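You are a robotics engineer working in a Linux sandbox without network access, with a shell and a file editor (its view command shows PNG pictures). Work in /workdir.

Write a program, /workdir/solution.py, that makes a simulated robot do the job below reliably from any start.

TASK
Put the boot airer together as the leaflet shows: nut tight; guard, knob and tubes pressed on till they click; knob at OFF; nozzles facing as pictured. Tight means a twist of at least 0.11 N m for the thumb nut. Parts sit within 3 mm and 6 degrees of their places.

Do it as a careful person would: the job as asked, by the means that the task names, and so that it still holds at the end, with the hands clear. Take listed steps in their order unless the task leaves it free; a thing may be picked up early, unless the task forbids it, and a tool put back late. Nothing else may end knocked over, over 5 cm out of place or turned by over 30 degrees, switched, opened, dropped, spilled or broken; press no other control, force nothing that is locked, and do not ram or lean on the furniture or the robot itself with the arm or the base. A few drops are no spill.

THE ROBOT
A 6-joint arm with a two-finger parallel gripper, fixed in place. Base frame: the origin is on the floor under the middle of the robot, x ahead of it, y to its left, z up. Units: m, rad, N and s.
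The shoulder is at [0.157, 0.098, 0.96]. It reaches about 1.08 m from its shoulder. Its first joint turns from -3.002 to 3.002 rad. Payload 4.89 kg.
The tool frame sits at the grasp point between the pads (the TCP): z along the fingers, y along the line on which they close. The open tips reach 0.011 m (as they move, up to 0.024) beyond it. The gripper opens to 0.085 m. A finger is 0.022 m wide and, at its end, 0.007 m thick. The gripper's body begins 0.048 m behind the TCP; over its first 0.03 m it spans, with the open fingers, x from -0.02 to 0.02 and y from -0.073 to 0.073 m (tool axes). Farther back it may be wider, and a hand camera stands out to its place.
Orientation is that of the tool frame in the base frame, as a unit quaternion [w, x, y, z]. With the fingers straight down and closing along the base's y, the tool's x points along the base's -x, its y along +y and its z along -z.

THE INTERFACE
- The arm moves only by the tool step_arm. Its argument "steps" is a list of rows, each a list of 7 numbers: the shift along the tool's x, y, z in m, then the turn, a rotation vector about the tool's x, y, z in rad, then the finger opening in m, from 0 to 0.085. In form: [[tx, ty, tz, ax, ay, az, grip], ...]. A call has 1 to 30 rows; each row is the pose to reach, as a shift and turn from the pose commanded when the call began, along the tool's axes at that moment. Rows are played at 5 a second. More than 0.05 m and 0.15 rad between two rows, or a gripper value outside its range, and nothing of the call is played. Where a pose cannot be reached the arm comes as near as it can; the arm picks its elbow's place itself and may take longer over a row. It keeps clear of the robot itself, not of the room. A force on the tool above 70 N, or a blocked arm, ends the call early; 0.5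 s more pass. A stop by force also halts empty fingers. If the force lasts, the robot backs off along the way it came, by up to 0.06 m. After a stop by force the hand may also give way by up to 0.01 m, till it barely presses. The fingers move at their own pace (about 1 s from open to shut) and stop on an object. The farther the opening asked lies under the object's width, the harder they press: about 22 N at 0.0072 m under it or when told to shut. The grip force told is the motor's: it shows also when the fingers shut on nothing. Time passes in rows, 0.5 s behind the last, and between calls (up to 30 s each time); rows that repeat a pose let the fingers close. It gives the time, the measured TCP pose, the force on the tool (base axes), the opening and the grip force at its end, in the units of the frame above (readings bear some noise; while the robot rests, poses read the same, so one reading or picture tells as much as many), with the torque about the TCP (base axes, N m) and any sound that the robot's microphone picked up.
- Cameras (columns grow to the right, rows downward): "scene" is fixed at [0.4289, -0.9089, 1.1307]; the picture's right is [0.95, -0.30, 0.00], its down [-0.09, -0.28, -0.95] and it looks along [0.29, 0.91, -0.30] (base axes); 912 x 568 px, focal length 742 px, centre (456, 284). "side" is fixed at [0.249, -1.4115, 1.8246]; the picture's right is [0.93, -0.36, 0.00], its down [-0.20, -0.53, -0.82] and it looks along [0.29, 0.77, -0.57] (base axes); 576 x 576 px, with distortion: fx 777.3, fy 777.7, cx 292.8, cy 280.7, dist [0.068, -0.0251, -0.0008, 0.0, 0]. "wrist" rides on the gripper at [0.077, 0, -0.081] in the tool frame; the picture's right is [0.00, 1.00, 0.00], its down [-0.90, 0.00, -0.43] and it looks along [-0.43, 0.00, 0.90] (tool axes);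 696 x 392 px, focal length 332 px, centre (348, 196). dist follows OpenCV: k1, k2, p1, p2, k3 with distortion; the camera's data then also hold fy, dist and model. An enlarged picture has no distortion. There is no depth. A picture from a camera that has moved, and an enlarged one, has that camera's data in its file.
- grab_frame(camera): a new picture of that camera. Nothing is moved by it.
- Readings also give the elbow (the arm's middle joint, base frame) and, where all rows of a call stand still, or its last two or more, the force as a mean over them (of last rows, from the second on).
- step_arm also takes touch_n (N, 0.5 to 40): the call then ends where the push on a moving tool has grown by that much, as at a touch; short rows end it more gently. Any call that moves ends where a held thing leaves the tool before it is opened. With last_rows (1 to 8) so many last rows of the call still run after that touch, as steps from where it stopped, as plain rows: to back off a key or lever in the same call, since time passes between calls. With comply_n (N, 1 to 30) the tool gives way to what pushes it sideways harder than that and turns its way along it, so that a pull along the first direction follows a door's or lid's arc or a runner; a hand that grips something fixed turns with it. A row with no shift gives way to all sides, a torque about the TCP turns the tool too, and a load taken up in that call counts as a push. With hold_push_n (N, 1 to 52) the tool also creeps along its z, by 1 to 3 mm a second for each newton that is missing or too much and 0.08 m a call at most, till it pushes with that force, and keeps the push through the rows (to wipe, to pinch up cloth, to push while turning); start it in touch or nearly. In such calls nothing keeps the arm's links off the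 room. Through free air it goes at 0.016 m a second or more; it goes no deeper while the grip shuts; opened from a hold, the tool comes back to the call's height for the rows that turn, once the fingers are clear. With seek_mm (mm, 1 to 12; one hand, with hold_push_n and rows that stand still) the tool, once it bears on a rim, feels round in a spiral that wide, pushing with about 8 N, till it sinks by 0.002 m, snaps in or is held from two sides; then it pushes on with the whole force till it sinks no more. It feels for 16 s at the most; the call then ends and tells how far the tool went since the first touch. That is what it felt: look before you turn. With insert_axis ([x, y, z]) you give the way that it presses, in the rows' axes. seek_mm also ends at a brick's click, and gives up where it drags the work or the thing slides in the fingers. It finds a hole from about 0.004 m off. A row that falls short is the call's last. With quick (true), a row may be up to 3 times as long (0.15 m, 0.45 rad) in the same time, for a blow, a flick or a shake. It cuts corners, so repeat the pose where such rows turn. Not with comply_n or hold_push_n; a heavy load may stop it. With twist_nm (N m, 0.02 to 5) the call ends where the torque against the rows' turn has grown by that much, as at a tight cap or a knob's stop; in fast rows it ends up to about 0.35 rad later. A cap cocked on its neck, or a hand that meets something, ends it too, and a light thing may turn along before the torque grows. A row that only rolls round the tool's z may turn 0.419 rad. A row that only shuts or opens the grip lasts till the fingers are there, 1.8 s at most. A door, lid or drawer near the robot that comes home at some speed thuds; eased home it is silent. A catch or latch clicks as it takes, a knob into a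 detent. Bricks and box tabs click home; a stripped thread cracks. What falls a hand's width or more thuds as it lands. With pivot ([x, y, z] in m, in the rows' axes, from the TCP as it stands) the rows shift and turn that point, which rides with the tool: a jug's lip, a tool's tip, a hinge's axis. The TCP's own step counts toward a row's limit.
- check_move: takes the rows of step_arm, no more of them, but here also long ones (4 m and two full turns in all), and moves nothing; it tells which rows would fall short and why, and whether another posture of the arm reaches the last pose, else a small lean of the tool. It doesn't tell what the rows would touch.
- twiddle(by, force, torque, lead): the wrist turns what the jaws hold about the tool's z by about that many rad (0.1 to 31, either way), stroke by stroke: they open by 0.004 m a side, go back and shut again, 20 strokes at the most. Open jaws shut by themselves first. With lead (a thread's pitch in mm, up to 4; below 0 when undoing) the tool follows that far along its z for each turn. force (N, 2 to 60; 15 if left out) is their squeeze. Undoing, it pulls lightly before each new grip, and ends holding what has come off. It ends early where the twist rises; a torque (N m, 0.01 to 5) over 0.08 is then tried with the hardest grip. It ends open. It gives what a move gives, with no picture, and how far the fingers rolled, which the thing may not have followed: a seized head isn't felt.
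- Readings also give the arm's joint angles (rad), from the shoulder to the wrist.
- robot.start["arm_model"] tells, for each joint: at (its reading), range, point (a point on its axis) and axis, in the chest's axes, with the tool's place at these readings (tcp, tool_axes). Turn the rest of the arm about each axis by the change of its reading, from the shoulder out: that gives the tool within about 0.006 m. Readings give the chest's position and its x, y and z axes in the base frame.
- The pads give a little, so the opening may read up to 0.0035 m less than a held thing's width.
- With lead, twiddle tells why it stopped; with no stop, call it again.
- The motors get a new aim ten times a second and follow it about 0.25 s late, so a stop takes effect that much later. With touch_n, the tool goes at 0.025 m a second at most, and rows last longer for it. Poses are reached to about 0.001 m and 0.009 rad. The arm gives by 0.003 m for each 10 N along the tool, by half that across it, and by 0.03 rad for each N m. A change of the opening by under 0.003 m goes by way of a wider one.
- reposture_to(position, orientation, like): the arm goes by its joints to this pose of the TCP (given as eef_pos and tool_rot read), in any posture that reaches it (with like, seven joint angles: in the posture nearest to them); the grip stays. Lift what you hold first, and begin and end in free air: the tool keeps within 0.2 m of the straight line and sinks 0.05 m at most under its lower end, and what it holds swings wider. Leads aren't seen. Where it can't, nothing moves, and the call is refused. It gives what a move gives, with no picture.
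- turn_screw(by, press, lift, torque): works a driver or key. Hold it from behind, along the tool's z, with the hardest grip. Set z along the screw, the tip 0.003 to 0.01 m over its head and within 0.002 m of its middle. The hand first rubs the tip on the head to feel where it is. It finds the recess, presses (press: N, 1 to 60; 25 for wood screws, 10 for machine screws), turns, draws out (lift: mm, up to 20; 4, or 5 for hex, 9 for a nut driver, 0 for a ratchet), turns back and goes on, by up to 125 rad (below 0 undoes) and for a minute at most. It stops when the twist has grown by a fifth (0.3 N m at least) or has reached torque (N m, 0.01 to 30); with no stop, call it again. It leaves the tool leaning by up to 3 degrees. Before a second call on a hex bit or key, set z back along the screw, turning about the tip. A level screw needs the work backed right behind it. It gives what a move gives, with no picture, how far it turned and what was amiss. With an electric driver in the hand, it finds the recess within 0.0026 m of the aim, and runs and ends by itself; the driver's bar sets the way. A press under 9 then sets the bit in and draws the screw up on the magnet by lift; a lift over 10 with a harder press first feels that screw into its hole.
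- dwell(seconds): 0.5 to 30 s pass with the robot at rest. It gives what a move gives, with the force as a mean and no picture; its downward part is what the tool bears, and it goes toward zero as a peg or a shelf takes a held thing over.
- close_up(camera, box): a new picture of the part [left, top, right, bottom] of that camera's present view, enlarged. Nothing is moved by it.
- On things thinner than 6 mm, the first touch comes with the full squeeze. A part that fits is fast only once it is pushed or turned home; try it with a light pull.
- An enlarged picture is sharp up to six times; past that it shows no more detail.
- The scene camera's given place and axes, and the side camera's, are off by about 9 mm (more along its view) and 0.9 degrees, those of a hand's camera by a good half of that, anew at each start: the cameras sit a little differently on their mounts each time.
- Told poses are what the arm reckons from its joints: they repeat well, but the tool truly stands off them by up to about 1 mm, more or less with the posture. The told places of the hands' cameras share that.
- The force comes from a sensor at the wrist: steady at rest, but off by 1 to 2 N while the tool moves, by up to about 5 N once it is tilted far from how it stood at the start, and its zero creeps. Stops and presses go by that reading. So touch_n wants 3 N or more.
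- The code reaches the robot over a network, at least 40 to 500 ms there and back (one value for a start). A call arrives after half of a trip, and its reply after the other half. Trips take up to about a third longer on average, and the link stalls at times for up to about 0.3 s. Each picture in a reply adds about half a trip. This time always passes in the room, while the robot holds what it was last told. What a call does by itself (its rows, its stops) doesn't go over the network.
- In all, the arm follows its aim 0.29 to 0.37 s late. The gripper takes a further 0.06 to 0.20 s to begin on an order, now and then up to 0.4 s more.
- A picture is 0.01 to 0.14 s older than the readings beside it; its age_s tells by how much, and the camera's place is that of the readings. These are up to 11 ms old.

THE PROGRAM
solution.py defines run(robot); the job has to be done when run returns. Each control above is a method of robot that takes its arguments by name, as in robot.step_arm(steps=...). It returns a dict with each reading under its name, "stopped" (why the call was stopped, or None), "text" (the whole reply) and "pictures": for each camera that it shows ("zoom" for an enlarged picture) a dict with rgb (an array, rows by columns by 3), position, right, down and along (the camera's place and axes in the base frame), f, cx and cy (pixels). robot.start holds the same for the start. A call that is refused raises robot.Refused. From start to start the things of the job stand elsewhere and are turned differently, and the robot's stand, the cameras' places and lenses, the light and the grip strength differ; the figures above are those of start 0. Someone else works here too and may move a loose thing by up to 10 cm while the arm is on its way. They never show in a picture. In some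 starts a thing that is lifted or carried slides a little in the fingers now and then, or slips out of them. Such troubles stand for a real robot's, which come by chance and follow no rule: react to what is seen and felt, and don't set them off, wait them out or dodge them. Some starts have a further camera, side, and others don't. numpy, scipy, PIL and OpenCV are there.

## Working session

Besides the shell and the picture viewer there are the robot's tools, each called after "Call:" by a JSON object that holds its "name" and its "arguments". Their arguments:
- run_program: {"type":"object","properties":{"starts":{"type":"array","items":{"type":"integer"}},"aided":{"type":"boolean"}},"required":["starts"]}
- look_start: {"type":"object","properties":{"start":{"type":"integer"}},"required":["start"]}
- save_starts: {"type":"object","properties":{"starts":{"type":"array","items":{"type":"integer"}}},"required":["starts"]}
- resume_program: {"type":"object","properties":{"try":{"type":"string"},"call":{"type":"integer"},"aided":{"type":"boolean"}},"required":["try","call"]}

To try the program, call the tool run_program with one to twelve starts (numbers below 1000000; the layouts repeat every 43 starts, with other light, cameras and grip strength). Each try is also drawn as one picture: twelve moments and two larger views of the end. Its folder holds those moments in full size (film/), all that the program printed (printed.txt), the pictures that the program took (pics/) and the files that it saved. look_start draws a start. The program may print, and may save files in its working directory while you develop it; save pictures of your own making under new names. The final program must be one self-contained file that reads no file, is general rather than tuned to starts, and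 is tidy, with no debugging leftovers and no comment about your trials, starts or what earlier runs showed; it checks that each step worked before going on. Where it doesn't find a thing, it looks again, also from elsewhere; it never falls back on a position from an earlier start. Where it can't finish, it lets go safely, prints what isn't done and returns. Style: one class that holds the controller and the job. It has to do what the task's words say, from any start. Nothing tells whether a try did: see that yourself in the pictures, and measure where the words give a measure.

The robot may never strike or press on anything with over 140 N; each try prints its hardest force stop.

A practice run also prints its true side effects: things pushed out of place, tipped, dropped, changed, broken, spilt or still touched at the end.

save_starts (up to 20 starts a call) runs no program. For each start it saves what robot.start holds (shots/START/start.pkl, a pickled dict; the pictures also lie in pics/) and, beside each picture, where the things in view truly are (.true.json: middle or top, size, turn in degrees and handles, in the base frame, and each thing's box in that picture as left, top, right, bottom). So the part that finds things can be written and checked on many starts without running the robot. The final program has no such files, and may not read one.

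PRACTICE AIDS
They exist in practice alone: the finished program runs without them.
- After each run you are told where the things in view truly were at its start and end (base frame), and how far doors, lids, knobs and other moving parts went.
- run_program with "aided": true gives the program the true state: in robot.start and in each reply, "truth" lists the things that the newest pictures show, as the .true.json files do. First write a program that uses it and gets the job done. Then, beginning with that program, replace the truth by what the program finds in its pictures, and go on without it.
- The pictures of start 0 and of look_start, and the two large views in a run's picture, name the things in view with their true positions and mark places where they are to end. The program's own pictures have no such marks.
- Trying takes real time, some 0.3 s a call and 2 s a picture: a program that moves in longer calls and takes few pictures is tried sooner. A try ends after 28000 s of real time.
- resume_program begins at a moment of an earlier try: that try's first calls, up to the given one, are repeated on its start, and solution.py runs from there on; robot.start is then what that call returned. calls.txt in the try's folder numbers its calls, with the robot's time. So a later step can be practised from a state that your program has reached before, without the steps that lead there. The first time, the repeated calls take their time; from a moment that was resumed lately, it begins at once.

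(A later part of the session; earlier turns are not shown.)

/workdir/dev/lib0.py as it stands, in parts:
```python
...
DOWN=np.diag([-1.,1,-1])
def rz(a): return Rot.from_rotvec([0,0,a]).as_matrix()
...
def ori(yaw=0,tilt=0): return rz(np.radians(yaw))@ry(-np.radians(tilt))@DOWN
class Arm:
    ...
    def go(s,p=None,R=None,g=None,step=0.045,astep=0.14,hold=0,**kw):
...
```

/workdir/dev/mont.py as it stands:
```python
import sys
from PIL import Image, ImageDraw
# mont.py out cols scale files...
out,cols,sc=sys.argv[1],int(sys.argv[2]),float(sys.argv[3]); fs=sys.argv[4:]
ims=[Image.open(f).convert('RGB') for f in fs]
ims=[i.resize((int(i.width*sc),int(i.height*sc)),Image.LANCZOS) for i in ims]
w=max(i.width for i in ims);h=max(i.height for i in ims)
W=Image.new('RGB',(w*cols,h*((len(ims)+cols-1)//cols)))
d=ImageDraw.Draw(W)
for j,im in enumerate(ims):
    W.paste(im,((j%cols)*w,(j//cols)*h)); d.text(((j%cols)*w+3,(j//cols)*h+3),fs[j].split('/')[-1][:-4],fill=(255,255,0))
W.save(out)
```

Call:
{"name": "run_program", "arguments": {"starts": [5], "aided": true}}

```text
start 5: the program ran to its end; ended at 129 s after 94 calls; force stops 0; side effects: none; picture: runs/004_start5/film.png
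truly, at the start (base frame, m): heater base middle [0.625, -0.015, 0.793], turned -90.0 degrees; fan wheel middle [0.628, 0.309, 0.759], turned 84.0 degrees; air filter middle [0.417, -0.08, 0.758], turned 163.0 degrees; seal ring middle [0.413, 0.295, 0.761], turned -90.0 degrees; boot nozzle middle [0.55, 0.191, 0.779], turned 111.0 degrees; drip collar middle [0.378, 0.406, 0.758], turned -12.0 degrees; seal ring middle [0.413, -0.325, 0.761], turned -90.0 degrees; boot nozzle middle [0.72, -0.239, 0.779], turned -8.0 degrees; drip collar middle [0.546, -0.438, 0.758], turned -13.0 degrees; seal ring middle [0.413, 0.22, 0.761], turned -90.0 degrees; mitten nozzle middle [0.719, 0.215, 0.789], turned -91.0 degrees; seal ring middle [0.413, -0.25, 0.761], turned -90.0 degrees; mitten nozzle middle [0.496, -0.254, 0.789], turned -113.0 degrees; thumb nut middle [0.49, 0.246, 0.755], turned 163.0 degrees; fan guard middle [0.48, 0.044, 0.775], turned -172.0 degrees; timer knob middle [0.375, -0.192, 0.759], turned 9.0 degrees
truly, at the end (base frame, m): heater base middle [0.625, -0.015, 0.793], turned -90.0 degrees; fan wheel middle [0.628, 0.309, 0.759], turned 84.0 degrees; air filter middle [0.417, -0.08, 0.758], turned 163.0 degrees; seal ring middle [0.413, 0.295, 0.761], turned -90.0 degrees; boot nozzle middle [0.55, 0.191, 0.779], turned 111.0 degrees; drip collar middle [0.378, 0.406, 0.758], turned -12.0 degrees; seal ring middle [0.413, -0.325, 0.761], turned -90.0 degrees; boot nozzle middle [0.72, -0.239, 0.779], turned -8.0 degrees; drip collar middle [0.546, -0.438, 0.758], turned -13.0 degrees; seal ring middle [0.413, 0.22, 0.761], turned -90.0 degrees; mitten nozzle middle [0.719, 0.215, 0.789], turned -91.0 degrees; seal ring middle [0.413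, -0.25, 0.761], turned -90.0 degrees; mitten nozzle middle [0.496, -0.254, 0.789], turned -113.0 degrees; thumb nut middle [0.49, 0.246, 0.755], turned 163.0 degrees; fan guard middle [0.48, 0.044, 0.775], turned -172.0 degrees; timer knob middle [0.375, -0.192, 0.759], turned 9.0 degrees
```

```bash
cd /workdir; F=(runs/004_start5/pics/*zoom.png); python dev/mont.py /tmp/a.png 2 1 ${F[@]:0:5}; python -c "
from PIL import Image
Image.open('/tmp/a.png').rotate(180).save('/tmp/a.png')"; python dev/mont.py /tmp/b.png 2 1 ${F[@]:5:8};  python dev/mont.py /tmp/c.png 4 0.7 ${F[@]:13:14}
```

```text
(no output)
```

View /tmp/a.png

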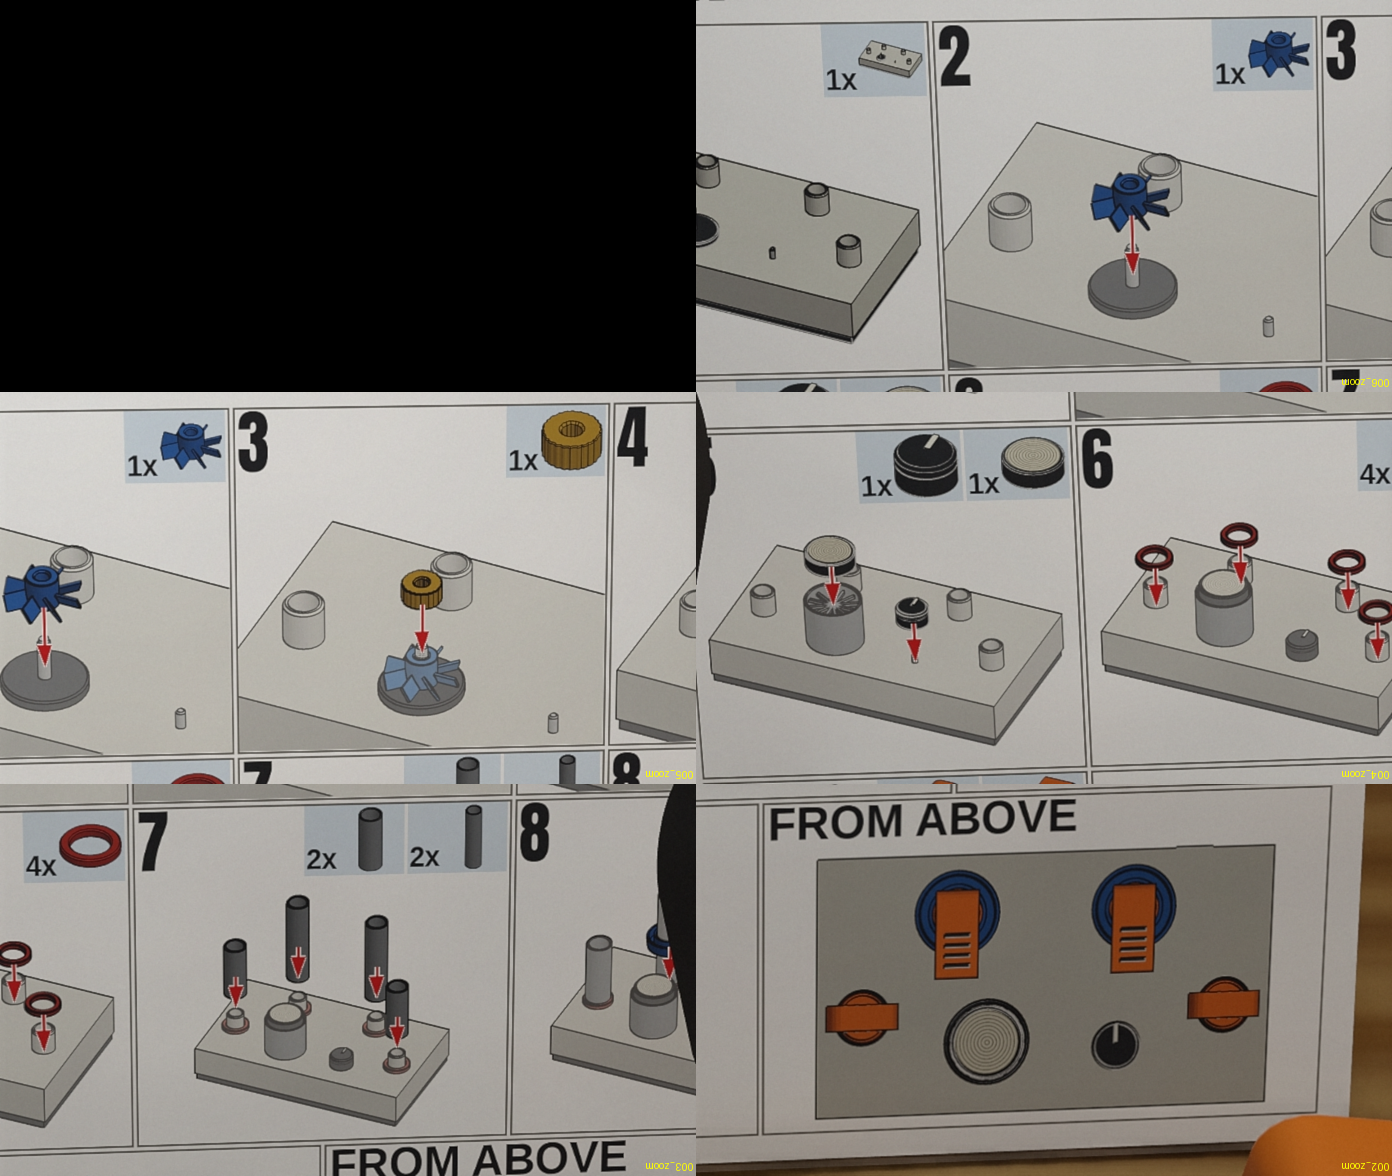

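View /tmp/b.png

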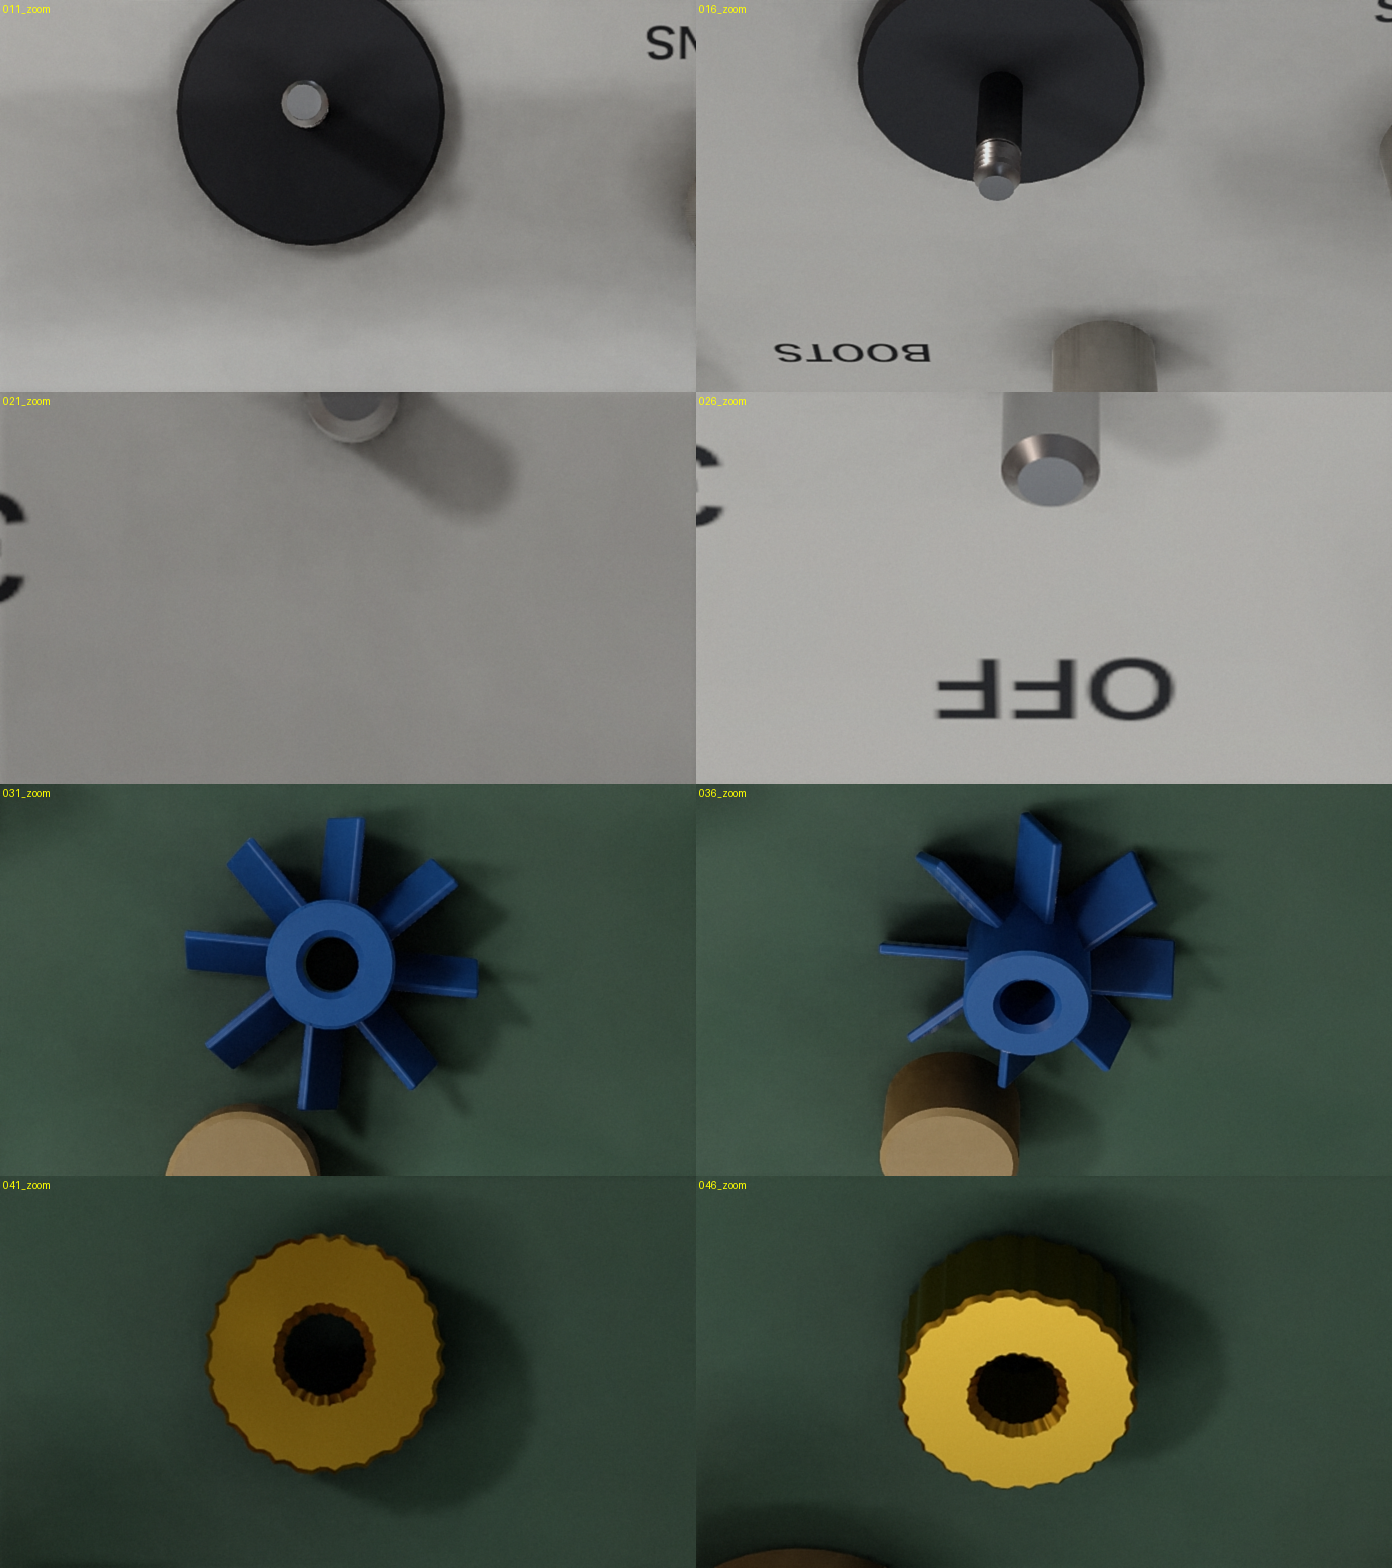

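View /tmp/c.png

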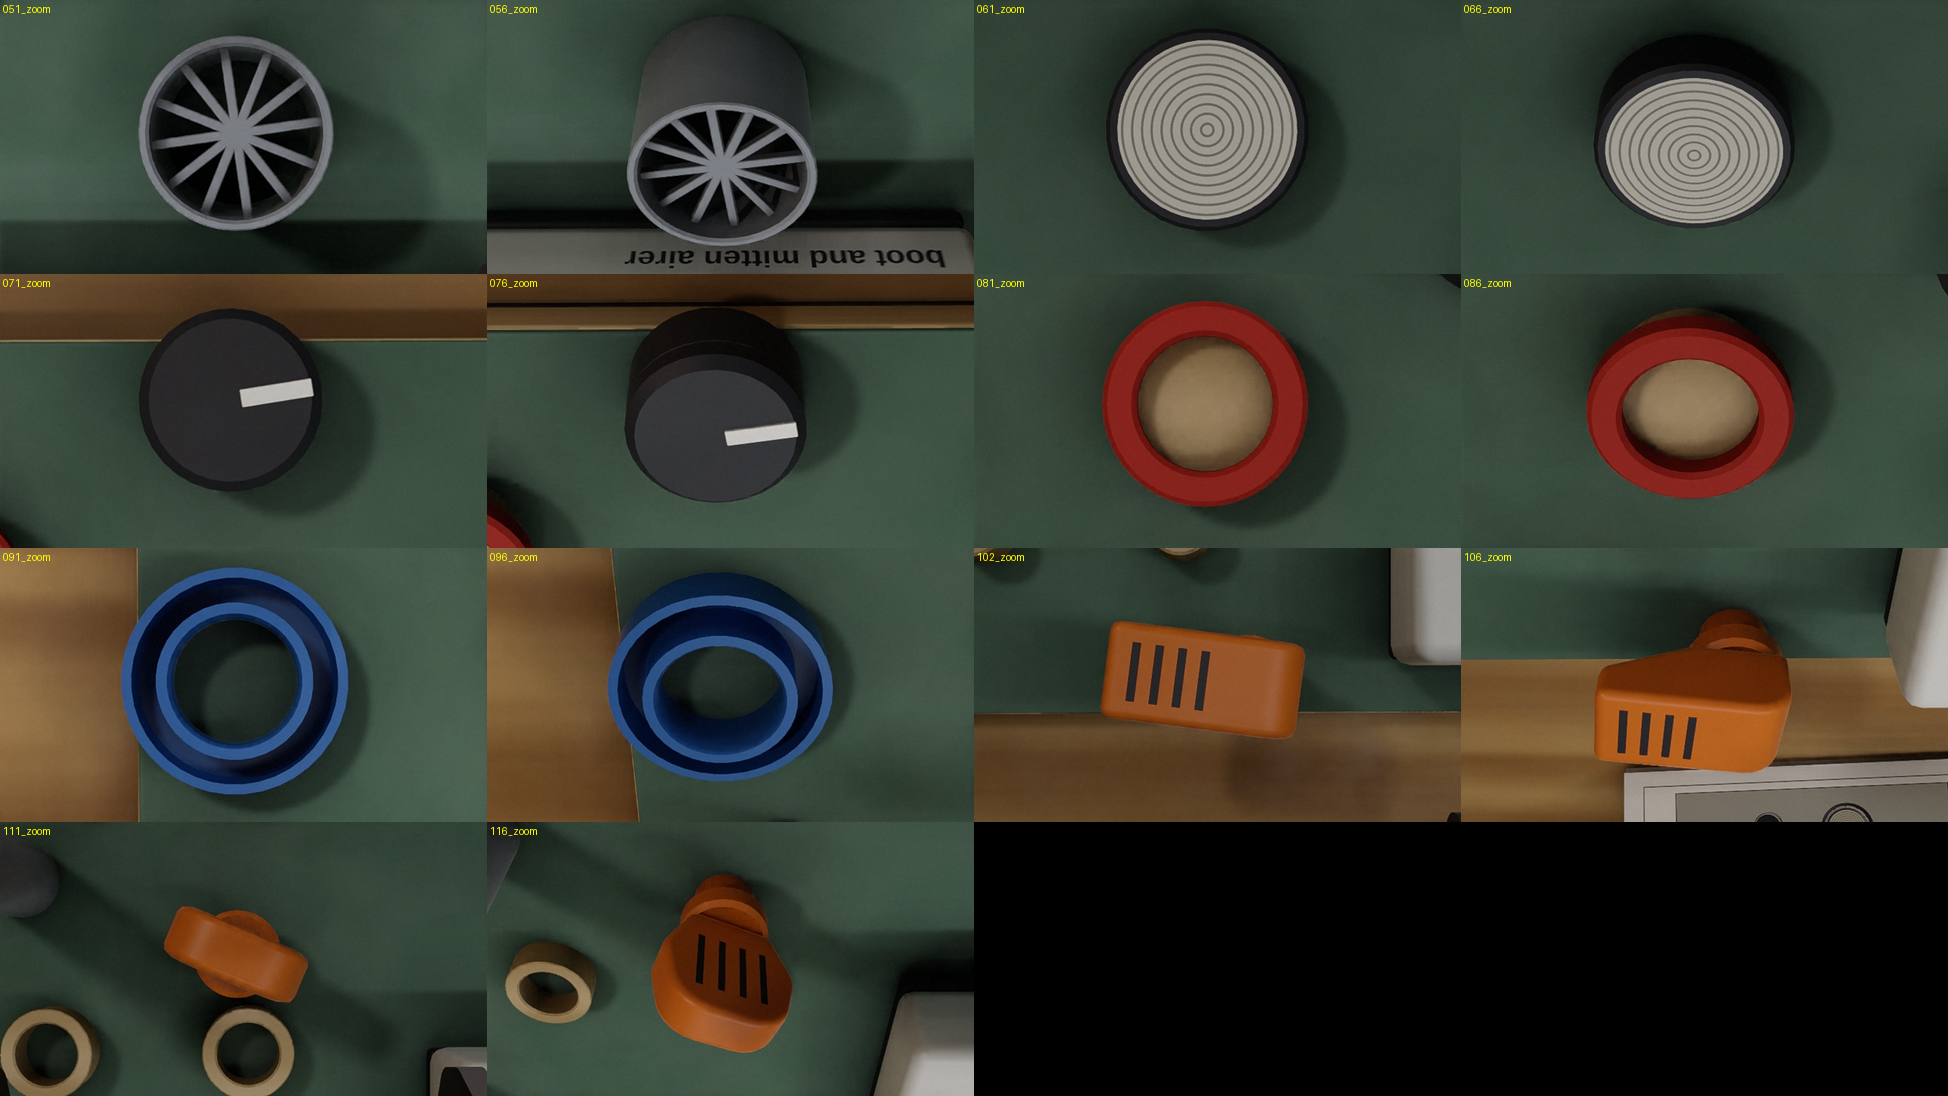

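```bash
cd /workdir
python - <<'E'
import pickle,numpy as np
for i in range(20):
    s=pickle.load(open(f'/workdir/shots/{i}/start.pkl','rb'))
    m=s['arm_model'];P=np.array(m['point']);A=np.array(m['axis'])
    w=s['pictures']['wrist']
    R=np.array(m['tool_axes']).T
    C=np.array([w['right'],w['down'],w['along']]).T
    if i%3==0: print(i,P[0],np.round(R.T@(w['position']-np.array(s['eef_pos'])),4),np.round(R.T@C[:,2],4),w['f'],'dist' in w,np.round(s['pictures']['scene']['position'],2),s['pictures']['scene']['f'],'dist' in s['pictures']['scene'],s['joint angles'])
E
cat > dev/e1.py <<'E'
def ik(p,R):
    W=p-0.242*R[:,2]-np.array([0.06,0,0.96])
    q1=np.arctan2(W[1],W[0])-np.arcsin(0.127/np.hypot(*W[:2]))
    a,b,c=Rot.from_matrix(rz(-q1)@R@DOWN).as_euler('YXZ')
    w=rz(-q1)@W-0.1*np.array([np.cos(a),0,-np.sin(a)])
    return np.hypot(w[0],w[2])
def run(robot):
    a=Arm(robot); t0=time.time()
    T={t['name']:np.array(t['centre']) for t in robot.start['truth']}
    B=T['heater base']
    cam=np.array([0.077,0,-0.081])
    a.go([*a.cp[:2],1.1])
    ys=[-0.44,-0.22,0,0.22,0.44]
    for dx,tilt,Y in [(-0.30,0,ys),(-0.02,-25,ys[::-1])]:
        for y in Y:
            R=ori(0,tilt); p=np.array([B[0]+dx,B[1]+y,1.17])-R@cam
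            while ik(p,R)>0.79: p[:2]*=0.99
            a.go(p,R,hold=2)
            r=robot.close_up(camera='wrist',box=[0,0,696,392])
    print(r['text'],time.time()-t0,a.last['clock'])
    al=np.array([-0.27,0,0.963])
    for yaw,tilt,roll in [(0,-20,0),(0,20,0),(-80,10,0),(-80,-15,0),(0,0,0),(80,-15,0),(80,10,0),(150,-5,0)]:
        R=ori(yaw,tilt); p=np.array([B[0]+0.01,B[1],0.81])-R@(cam+al*0.30)
        while ik(p,R)>0.79: p[:2]*=0.99
        a.go(p,R,hold=2)
        r=robot.close_up(camera='wrist',box=[0,0,696,392])
        print(a.p-a.cp,Rot.from_matrix(a.R@a.cR.T).as_rotvec(),a.F)
    print(time.time()-t0,a.last['clock'])
E
cat dev/lib0.py dev/e1.py > solution.py
```

```text
0 [0.06 0.   0.  ] [ 0.0758 -0.0006 -0.0805] [-0.4318  0.0013  0.902 ] 332.4 False [ 0.43 -0.91  1.13] 741.6 False [-0.78, -0.073, 0.0, 1.799, 1.726, 1.573, -0.782]
3 [0.06 0.   0.  ] [ 0.078   0.0002 -0.0808] [-4.293e-01  4.000e-04  9.032e-01] 332.4 False [-0.31 -0.7   1.29] 780.3 False [0.459, -0.052, 0.0, 1.892, 1.841, 1.571, 0.459]
6 [0.06 0.   0.  ] [ 0.077  -0.0011 -0.0806] [-0.4301 -0.0015  0.9028] 332.4 False [ 0.24 -0.62  1.27] 748.3 False [0.403, 0.176, 0.0, 1.553, 1.73, 1.571, 0.403]
9 [0.06 0.   0.  ] [ 0.0771  0.0012 -0.0806] [-0.4304  0.0019  0.9027] 332.4 False [ 0.16 -0.79  1.22] 652.7 False [-0.553, -0.295, 0.0, 2.136, 1.841, 1.571, -0.553]
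12 [0.06 0.   0.  ] [ 0.076  -0.0006 -0.0808] [-4.299e-01 -5.000e-04  9.029e-01] 332.4 False [ 0.32 -0.75  1.3 ] 696.8 False [0.038, 0.005, 0.0, 1.784, 1.789, 1.569, 0.038]
15 [0.06 0.   0.  ] [ 0.0774 -0.0002 -0.0809] [-4.305e-01  4.000e-04  9.026e-01] 332.4 False [ 0.28 -0.89  1.22] 674.0 False [-0.269, 0.038, 0.0, 1.648, 1.688, 1.573, -0.267]
18 [0.06 0.   0.  ] [ 0.0779  0.0001 -0.0809] [-4.296e-01 -7.000e-04  9.030e-01] 332.4 False [ 0.29 -0.76  1.31] 645.9 False [-0.323, 0.19, 0.0, 1.536, 1.728, 1.569, -0.325]
```

Call:
{"name": "run_program", "arguments": {"starts": [0,1,6,18], "aided": true}}

```text
start 0: the program ran to its end; ended at 45 s after 37 calls; force stops 0; side effects: none; picture: runs/005_start0/film.png
truly, at the start (base frame, m): heater base middle [0.826, 0.023, 0.793], turned -89.0 degrees; fan wheel middle [0.564, 0.15, 0.759], turned -130.0 degrees; air filter middle [0.627, -0.006, 0.758], turned 90.0 degrees; seal ring middle [0.609, 0.329, 0.761], turned -89.0 degrees; boot nozzle middle [0.568, 0.529, 0.757], turned -64.0 degrees; drip collar middle [0.721, 0.497, 0.753], turned -86.0 degrees; seal ring middle [0.619, -0.29, 0.761], turned -89.0 degrees; boot nozzle middle [0.688, -0.306, 0.779], turned 81.0 degrees; drip collar middle [0.595, -0.377, 0.758], turned 68.0 degrees; seal ring middle [0.61, 0.254, 0.761], turned -89.0 degrees; mitten nozzle middle [0.889, 0.42, 0.789], turned -51.0 degrees; seal ring middle [0.618, -0.215, 0.761], turned -89.0 degrees; mitten nozzle middle [0.909, -0.18, 0.789], turned -42.0 degrees; thumb nut middle [0.556, 0.031, 0.751], turned 95.0 degrees; fan guard middle [0.669, 0.111, 0.775], turned 35.0 degrees; timer knob middle [0.652, -0.088, 0.759], turned 149.0 degrees
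truly, at the end (base frame, m): heater base middle [0.826, 0.023, 0.793], turned -89.0 degrees; fan wheel middle [0.564, 0.15, 0.759], turned -130.0 degrees; air filter middle [0.627, -0.006, 0.758], turned 90.0 degrees; seal ring middle [0.609, 0.329, 0.761], turned -89.0 degrees; boot nozzle middle [0.568, 0.529, 0.757], turned -64.0 degrees; drip collar middle [0.721, 0.497, 0.753], turned -86.0 degrees; seal ring middle [0.619, -0.29, 0.761], turned -89.0 degrees; boot nozzle middle [0.688, -0.306, 0.779], turned 81.0 degrees; drip collar middle [0.595, -0.377, 0.758], turned 68.0 degrees; seal ring middle [0.61, 0.254, 0.761], turned -89.0 degrees; mitten nozzle middle [0.889, 0.42, 0.789], turned -51.0 degrees; seal ring middle [0.618, -0.215, 0.761], turned -89.0 degrees; mitten nozzle middle [0.909, -0.18, 0.789], turned -42.0 degrees; thumb nut middle [0.556, 0.031, 0.751], turned 95.0 degrees; fan guard middle [0.669, 0.111, 0.775], turned 35.0 degrees; timer knob middle [0.652, -0.088, 0.759], turned 149.0 degrees
1.00 times; it has an f, cx and cy of its own 33.397892236709595 22.2
[ 0.0001 -0.0002 -0.0001] [-0.0007  0.0006 -0.0039] [0.3 0.2 0.1]
[ 0.0001 -0.0002  0.0005] [-0.0036 -0.0029 -0.0027] [ 0.8 -0.6  0.3]
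[ 0.0002 -0.0004 -0.0003] [-0.0017  0.0006 -0.0041] [0.3 0.  0.6]
[ 0.0001 -0.0007  0.0004] [-0.0009 -0.0046  0.0005] [ 0.1 -0.1  0. ]
[ 0.0009 -0.0004  0.    ] [-0.     0.004 -0.004] [ 0.3 -0.6 -0.1]
[ 0.0003 -0.0009  0.0008] [0.0001 0.0029 0.0014] [0.2 0.  0.6]
[ 0.0002 -0.0006  0.001 ] [-0.0013 -0.0018  0.001 ] [ 0.4 -0.1 -0.3]
[ 0.0002 -0.0009  0.0006] [ 0.0017  0.004  -0.0009] [ 0.3 -0.6  0.3]
68.86867642402649 44.5

start 1: the program ran to its end; ended at 49 s after 37 calls; force stops 0; side effects: none; picture: runs/005_start1/film.png
truly, at the start (base frame, m): heater base middle [0.624, 0.045, 0.793], turned -89.0 degrees; fan wheel middle [0.42, 0.214, 0.759], turned 102.0 degrees; air filter middle [0.43, -0.067, 0.758], turned -84.0 degrees; seal ring middle [0.407, 0.351, 0.761], turned -89.0 degrees; boot nozzle middle [0.572, 0.489, 0.779], turned 73.0 degrees; drip collar middle [0.62, 0.321, 0.758], turned 125.0 degrees; seal ring middle [0.417, -0.269, 0.761], turned -89.0 degrees; boot nozzle middle [0.396, -0.14, 0.779], turned 86.0 degrees; drip collar middle [0.497, -0.17, 0.758], turned 121.0 degrees; seal ring middle [0.408, 0.276, 0.761], turned -89.0 degrees; mitten nozzle middle [0.589, 0.238, 0.789], turned -174.0 degrees; seal ring middle [0.416, -0.194, 0.761], turned -89.0 degrees; mitten nozzle middle [0.552, -0.343, 0.789], turned -44.0 degrees; thumb nut middle [0.609, 0.418, 0.755], turned -68.0 degrees; fan guard middle [0.378, 0.028, 0.775], turned 67.0 degrees; timer knob middle [0.355, -0.066, 0.755], turned -144.0 degrees
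truly, at the end (base frame, m): heater base middle [0.624, 0.045, 0.793], turned -89.0 degrees; fan wheel middle [0.42, 0.214, 0.759], turned 102.0 degrees; air filter middle [0.43, -0.067, 0.758], turned -84.0 degrees; seal ring middle [0.407, 0.351, 0.761], turned -89.0 degrees; boot nozzle middle [0.572, 0.489, 0.779], turned 73.0 degrees; drip collar middle [0.62, 0.321, 0.758], turned 125.0 degrees; seal ring middle [0.417, -0.269, 0.761], turned -89.0 degrees; boot nozzle middle [0.396, -0.14, 0.779], turned 86.0 degrees; drip collar middle [0.497, -0.17, 0.758], turned 121.0 degrees; seal ring middle [0.408, 0.276, 0.761], turned -89.0 degrees; mitten nozzle middle [0.589, 0.238, 0.789], turned -174.0 degrees; seal ring middle [0.416, -0.194, 0.761], turned -89.0 degrees; mitten nozzle middle [0.552, -0.343, 0.789], turned -44.0 degrees; thumb nut middle [0.609, 0.418, 0.755], turned -68.0 degrees; fan guard middle [0.378, 0.028, 0.775], turned 67.0 degrees; timer knob middle [0.355, -0.066, 0.755], turned -144.0 degrees
1.00 times; it has an f, cx and cy of its own 38.889371156692505 25.7
[0.0002 0.0004 0.0002] [0.0007 0.0026 0.0039] [-0.1  0.1  0.1]
[0.0001 0.0005 0.0001] [-0.0003 -0.0006  0.002 ] [-0.6 -1.  -0.2]
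[ 0.0004 -0.     -0.0001] [-0.0049  0.0035 -0.    ] [-1.2 -0.4 -0.4]
[ 0.0006 -0.0004  0.0003] [ 0.0032 -0.0028  0.0007] [0.4 0.6 0. ]
[ 0.0001  0.0004 -0.0001] [-0.004  0.    -0.002] [-0.6 -0.5  0. ]
[ 0.0003 -0.0001  0.    ] [-0.0001 -0.0003 -0.0011] [-0.5  0.1 -0.1]
[0.001  0.0002 0.0005] [-0.0039  0.0013  0.0012] [-0.3 -0.1  0.5]
[0.0002 0.0003 0.    ] [ 0.0026 -0.0004 -0.0007] [-0.9  0.1  0. ]
77.45264554023743 48.9

start 6: the program ran to its end; ended at 51 s after 37 calls; force stops 0; side effects: none; picture: runs/005_start6/film.png
truly, at the start (base frame, m): heater base middle [0.725, 0.185, 0.793], turned -90.0 degrees; fan wheel middle [0.59, 0.253, 0.759], turned 164.0 degrees; air filter middle [0.505, 0.122, 0.758], turned 23.0 degrees; seal ring middle [0.513, 0.495, 0.761], turned -90.0 degrees; boot nozzle middle [0.612, 0.654, 0.769], turned 40.0 degrees; drip collar middle [0.526, 0.605, 0.758], turned 2.0 degrees; seal ring middle [0.513, -0.125, 0.761], turned -90.0 degrees; boot nozzle middle [0.537, 0.044, 0.779], turned -76.0 degrees; drip collar middle [0.759, -0.207, 0.758], turned 75.0 degrees; seal ring middle [0.513, 0.42, 0.761], turned -90.0 degrees; mitten nozzle middle [0.656, 0.555, 0.789], turned 119.0 degrees; seal ring middle [0.513, -0.05, 0.761], turned -90.0 degrees; mitten nozzle middle [0.903, -0.186, 0.755], turned -85.0 degrees; thumb nut middle [0.697, 0.444, 0.755], turned -179.0 degrees; fan guard middle [0.478, 0.23, 0.775], turned -4.0 degrees; timer knob middle [0.83, -0.066, 0.759], turned -16.0 degrees
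truly, at the end (base frame, m): heater base middle [0.725, 0.185, 0.793], turned -90.0 degrees; fan wheel middle [0.59, 0.253, 0.759], turned 164.0 degrees; air filter middle [0.505, 0.122, 0.758], turned 23.0 degrees; seal ring middle [0.513, 0.495, 0.761], turned -90.0 degrees; boot nozzle middle [0.612, 0.654, 0.769], turned 40.0 degrees; drip collar middle [0.526, 0.605, 0.758], turned 2.0 degrees; seal ring middle [0.513, -0.125, 0.761], turned -90.0 degrees; boot nozzle middle [0.537, 0.044, 0.779], turned -76.0 degrees; drip collar middle [0.759, -0.207, 0.758], turned 75.0 degrees; seal ring middle [0.513, 0.42, 0.761], turned -90.0 degrees; mitten nozzle middle [0.656, 0.555, 0.789], turned 119.0 degrees; seal ring middle [0.513, -0.05, 0.761], turned -90.0 degrees; mitten nozzle middle [0.903, -0.186, 0.755], turned -85.0 degrees; thumb nut middle [0.697, 0.444, 0.755], turned -179.0 degrees; fan guard middle [0.478, 0.23, 0.775], turned -4.0 degrees; timer knob middle [0.83, -0.066, 0.759], turned -16.0 degrees
1.00 times; it has an f, cx and cy of its own 38.97012782096863 26.4
[ 0.0001 -0.0003 -0.0003] [-0.0016  0.0006  0.0023] [-0.8  0.7  0.2]
[-0.0002 -0.0005  0.0003] [ 0.0016 -0.0006  0.0023] [ 0.5 -1.6 -0.3]
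[ 0.0001 -0.0003 -0.    ] [ 0.0027 -0.0029  0.0007] [ 0.1 -0.4 -0.5]
[ 0.0003 -0.0003  0.0006] [0.0014 0.0013 0.0012] [-0.9  0.7  0. ]
[ 0.      0.     -0.0002] [-0. -0.  0.] [0.1 0.1 0.1]
[ 0.0004 -0.0004  0.0002] [ 0.0011 -0.0018 -0.0009] [ 0.3 -0.2 -0.7]
[ 0.0007 -0.0007  0.0004] [ 0.0012 -0.0046 -0.002 ] [0.1 0.3 0.2]
[ 0.0006 -0.0003 -0.0004] [-0.0006  0.0024 -0.0053] [-0.3 -0.3 -0.1]
78.55072116851807 50.7

start 18: the program ran to its end; ended at 54 s after 37 calls; force stops 0; side effects: none; picture: runs/005_start18/film.png
truly, at the start (base frame, m): heater base middle [0.725, 0.135, 0.793], turned -90.0 degrees; fan wheel middle [0.503, 0.272, 0.759], turned -148.0 degrees; air filter middle [0.511, 0.088, 0.758], turned 47.0 degrees; seal ring middle [0.513, 0.445, 0.761], turned -90.0 degrees; boot nozzle middle [0.63, 0.475, 0.779], turned 12.0 degrees; drip collar middle [0.522, 0.522, 0.758], turned 119.0 degrees; seal ring middle [0.513, -0.175, 0.761], turned -90.0 degrees; boot nozzle middle [0.622, -0.375, 0.757], turned -97.0 degrees; drip collar middle [0.473, -0.011, 0.758], turned 8.0 degrees; seal ring middle [0.513, 0.37, 0.761], turned -90.0 degrees; mitten nozzle middle [0.554, 0.678, 0.755], turned 40.0 degrees; seal ring middle [0.513, -0.1, 0.761], turned -90.0 degrees; mitten nozzle middle [0.57, -0.239, 0.789], turned -38.0 degrees; thumb nut middle [0.731, 0.329, 0.755], turned -62.0 degrees; fan guard middle [0.548, 0.19, 0.775], turned -90.0 degrees; timer knob middle [0.557, -0.043, 0.759], turned -43.0 degrees
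truly, at the end (base frame, m): heater base middle [0.725, 0.135, 0.793], turned -90.0 degrees; fan wheel middle [0.503, 0.272, 0.759], turned -148.0 degrees; air filter middle [0.511, 0.088, 0.758], turned 47.0 degrees; seal ring middle [0.513, 0.445, 0.761], turned -90.0 degrees; boot nozzle middle [0.63, 0.475, 0.779], turned 12.0 degrees; drip collar middle [0.522, 0.522, 0.758], turned 119.0 degrees; seal ring middle [0.513, -0.175, 0.761], turned -90.0 degrees; boot nozzle middle [0.622, -0.375, 0.757], turned -97.0 degrees; drip collar middle [0.473, -0.011, 0.758], turned 8.0 degrees; seal ring middle [0.513, 0.37, 0.761], turned -90.0 degrees; mitten nozzle middle [0.554, 0.678, 0.755], turned 40.0 degrees; seal ring middle [0.513, -0.1, 0.761], turned -90.0 degrees; mitten nozzle middle [0.57, -0.239, 0.789], turned -38.0 degrees; thumb nut middle [0.731, 0.329, 0.755], turned -62.0 degrees; fan guard middle [0.548, 0.19, 0.775], turned -90.0 degrees; timer knob middle [0.557, -0.043, 0.759], turned -43.0 degrees
1.00 times; it has an f, cx and cy of its own 41.81654143333435 27.5
[-0.0002 -0.0005  0.0002] [0.0023 0.0049 0.0016] [0.8 0.7 0.6]
[-0.0003  0.0002  0.0003] [-0.0023  0.0013  0.0016] [-0.1 -1.8 -0.8]
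[-0.0002 -0.0007  0.0008] [-0.0029 -0.0032  0.0034] [ 1.2 -0.5 -1. ]
[ 0.0001 -0.0007  0.0005] [ 0.0031  0.0002 -0.0002] [-1.  -0.1 -0.1]
[ 0.0006 -0.0007 -0.0002] [ 0.002  0.002 -0.   ] [-0.2 -0.9  0.6]
[0.0002 0.0002 0.0006] [-0.0018 -0.0013  0.0004] [ 1.2 -0.5  0.1]
[ 0.0005 -0.0006  0.0007] [ 0.0028 -0.0035  0.0009] [-0.6  1.   0.3]
[ 0.0001 -0.0007  0.0004] [ 0.0046 -0.001  -0.0026] [ 0.4 -0.5 -0.5]
83.49113893508911 53.9
```

```bash
cd /workdir; ls runs
```

```text
001_start0
003_start5
004_start5
005_start0
005_start1
005_start18
005_start6
```

```bash
cd /workdir; F=(runs/005_start0/pics/*zoom.png); python dev/mont.py /tmp/a.png 3 0.85 ${F[@]:0:18}; for d in runs/005*; do stat -c '%y %n' $d/printed.txt; done
```

```text
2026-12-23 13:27:46.142823024 +0000 runs/005_start0/printed.txt
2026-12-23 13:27:54.254822659 +0000 runs/005_start1/printed.txt
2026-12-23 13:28:01.178822348 +0000 runs/005_start18/printed.txt
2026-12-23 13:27:55.346822610 +0000 runs/005_start6/printed.txt
```

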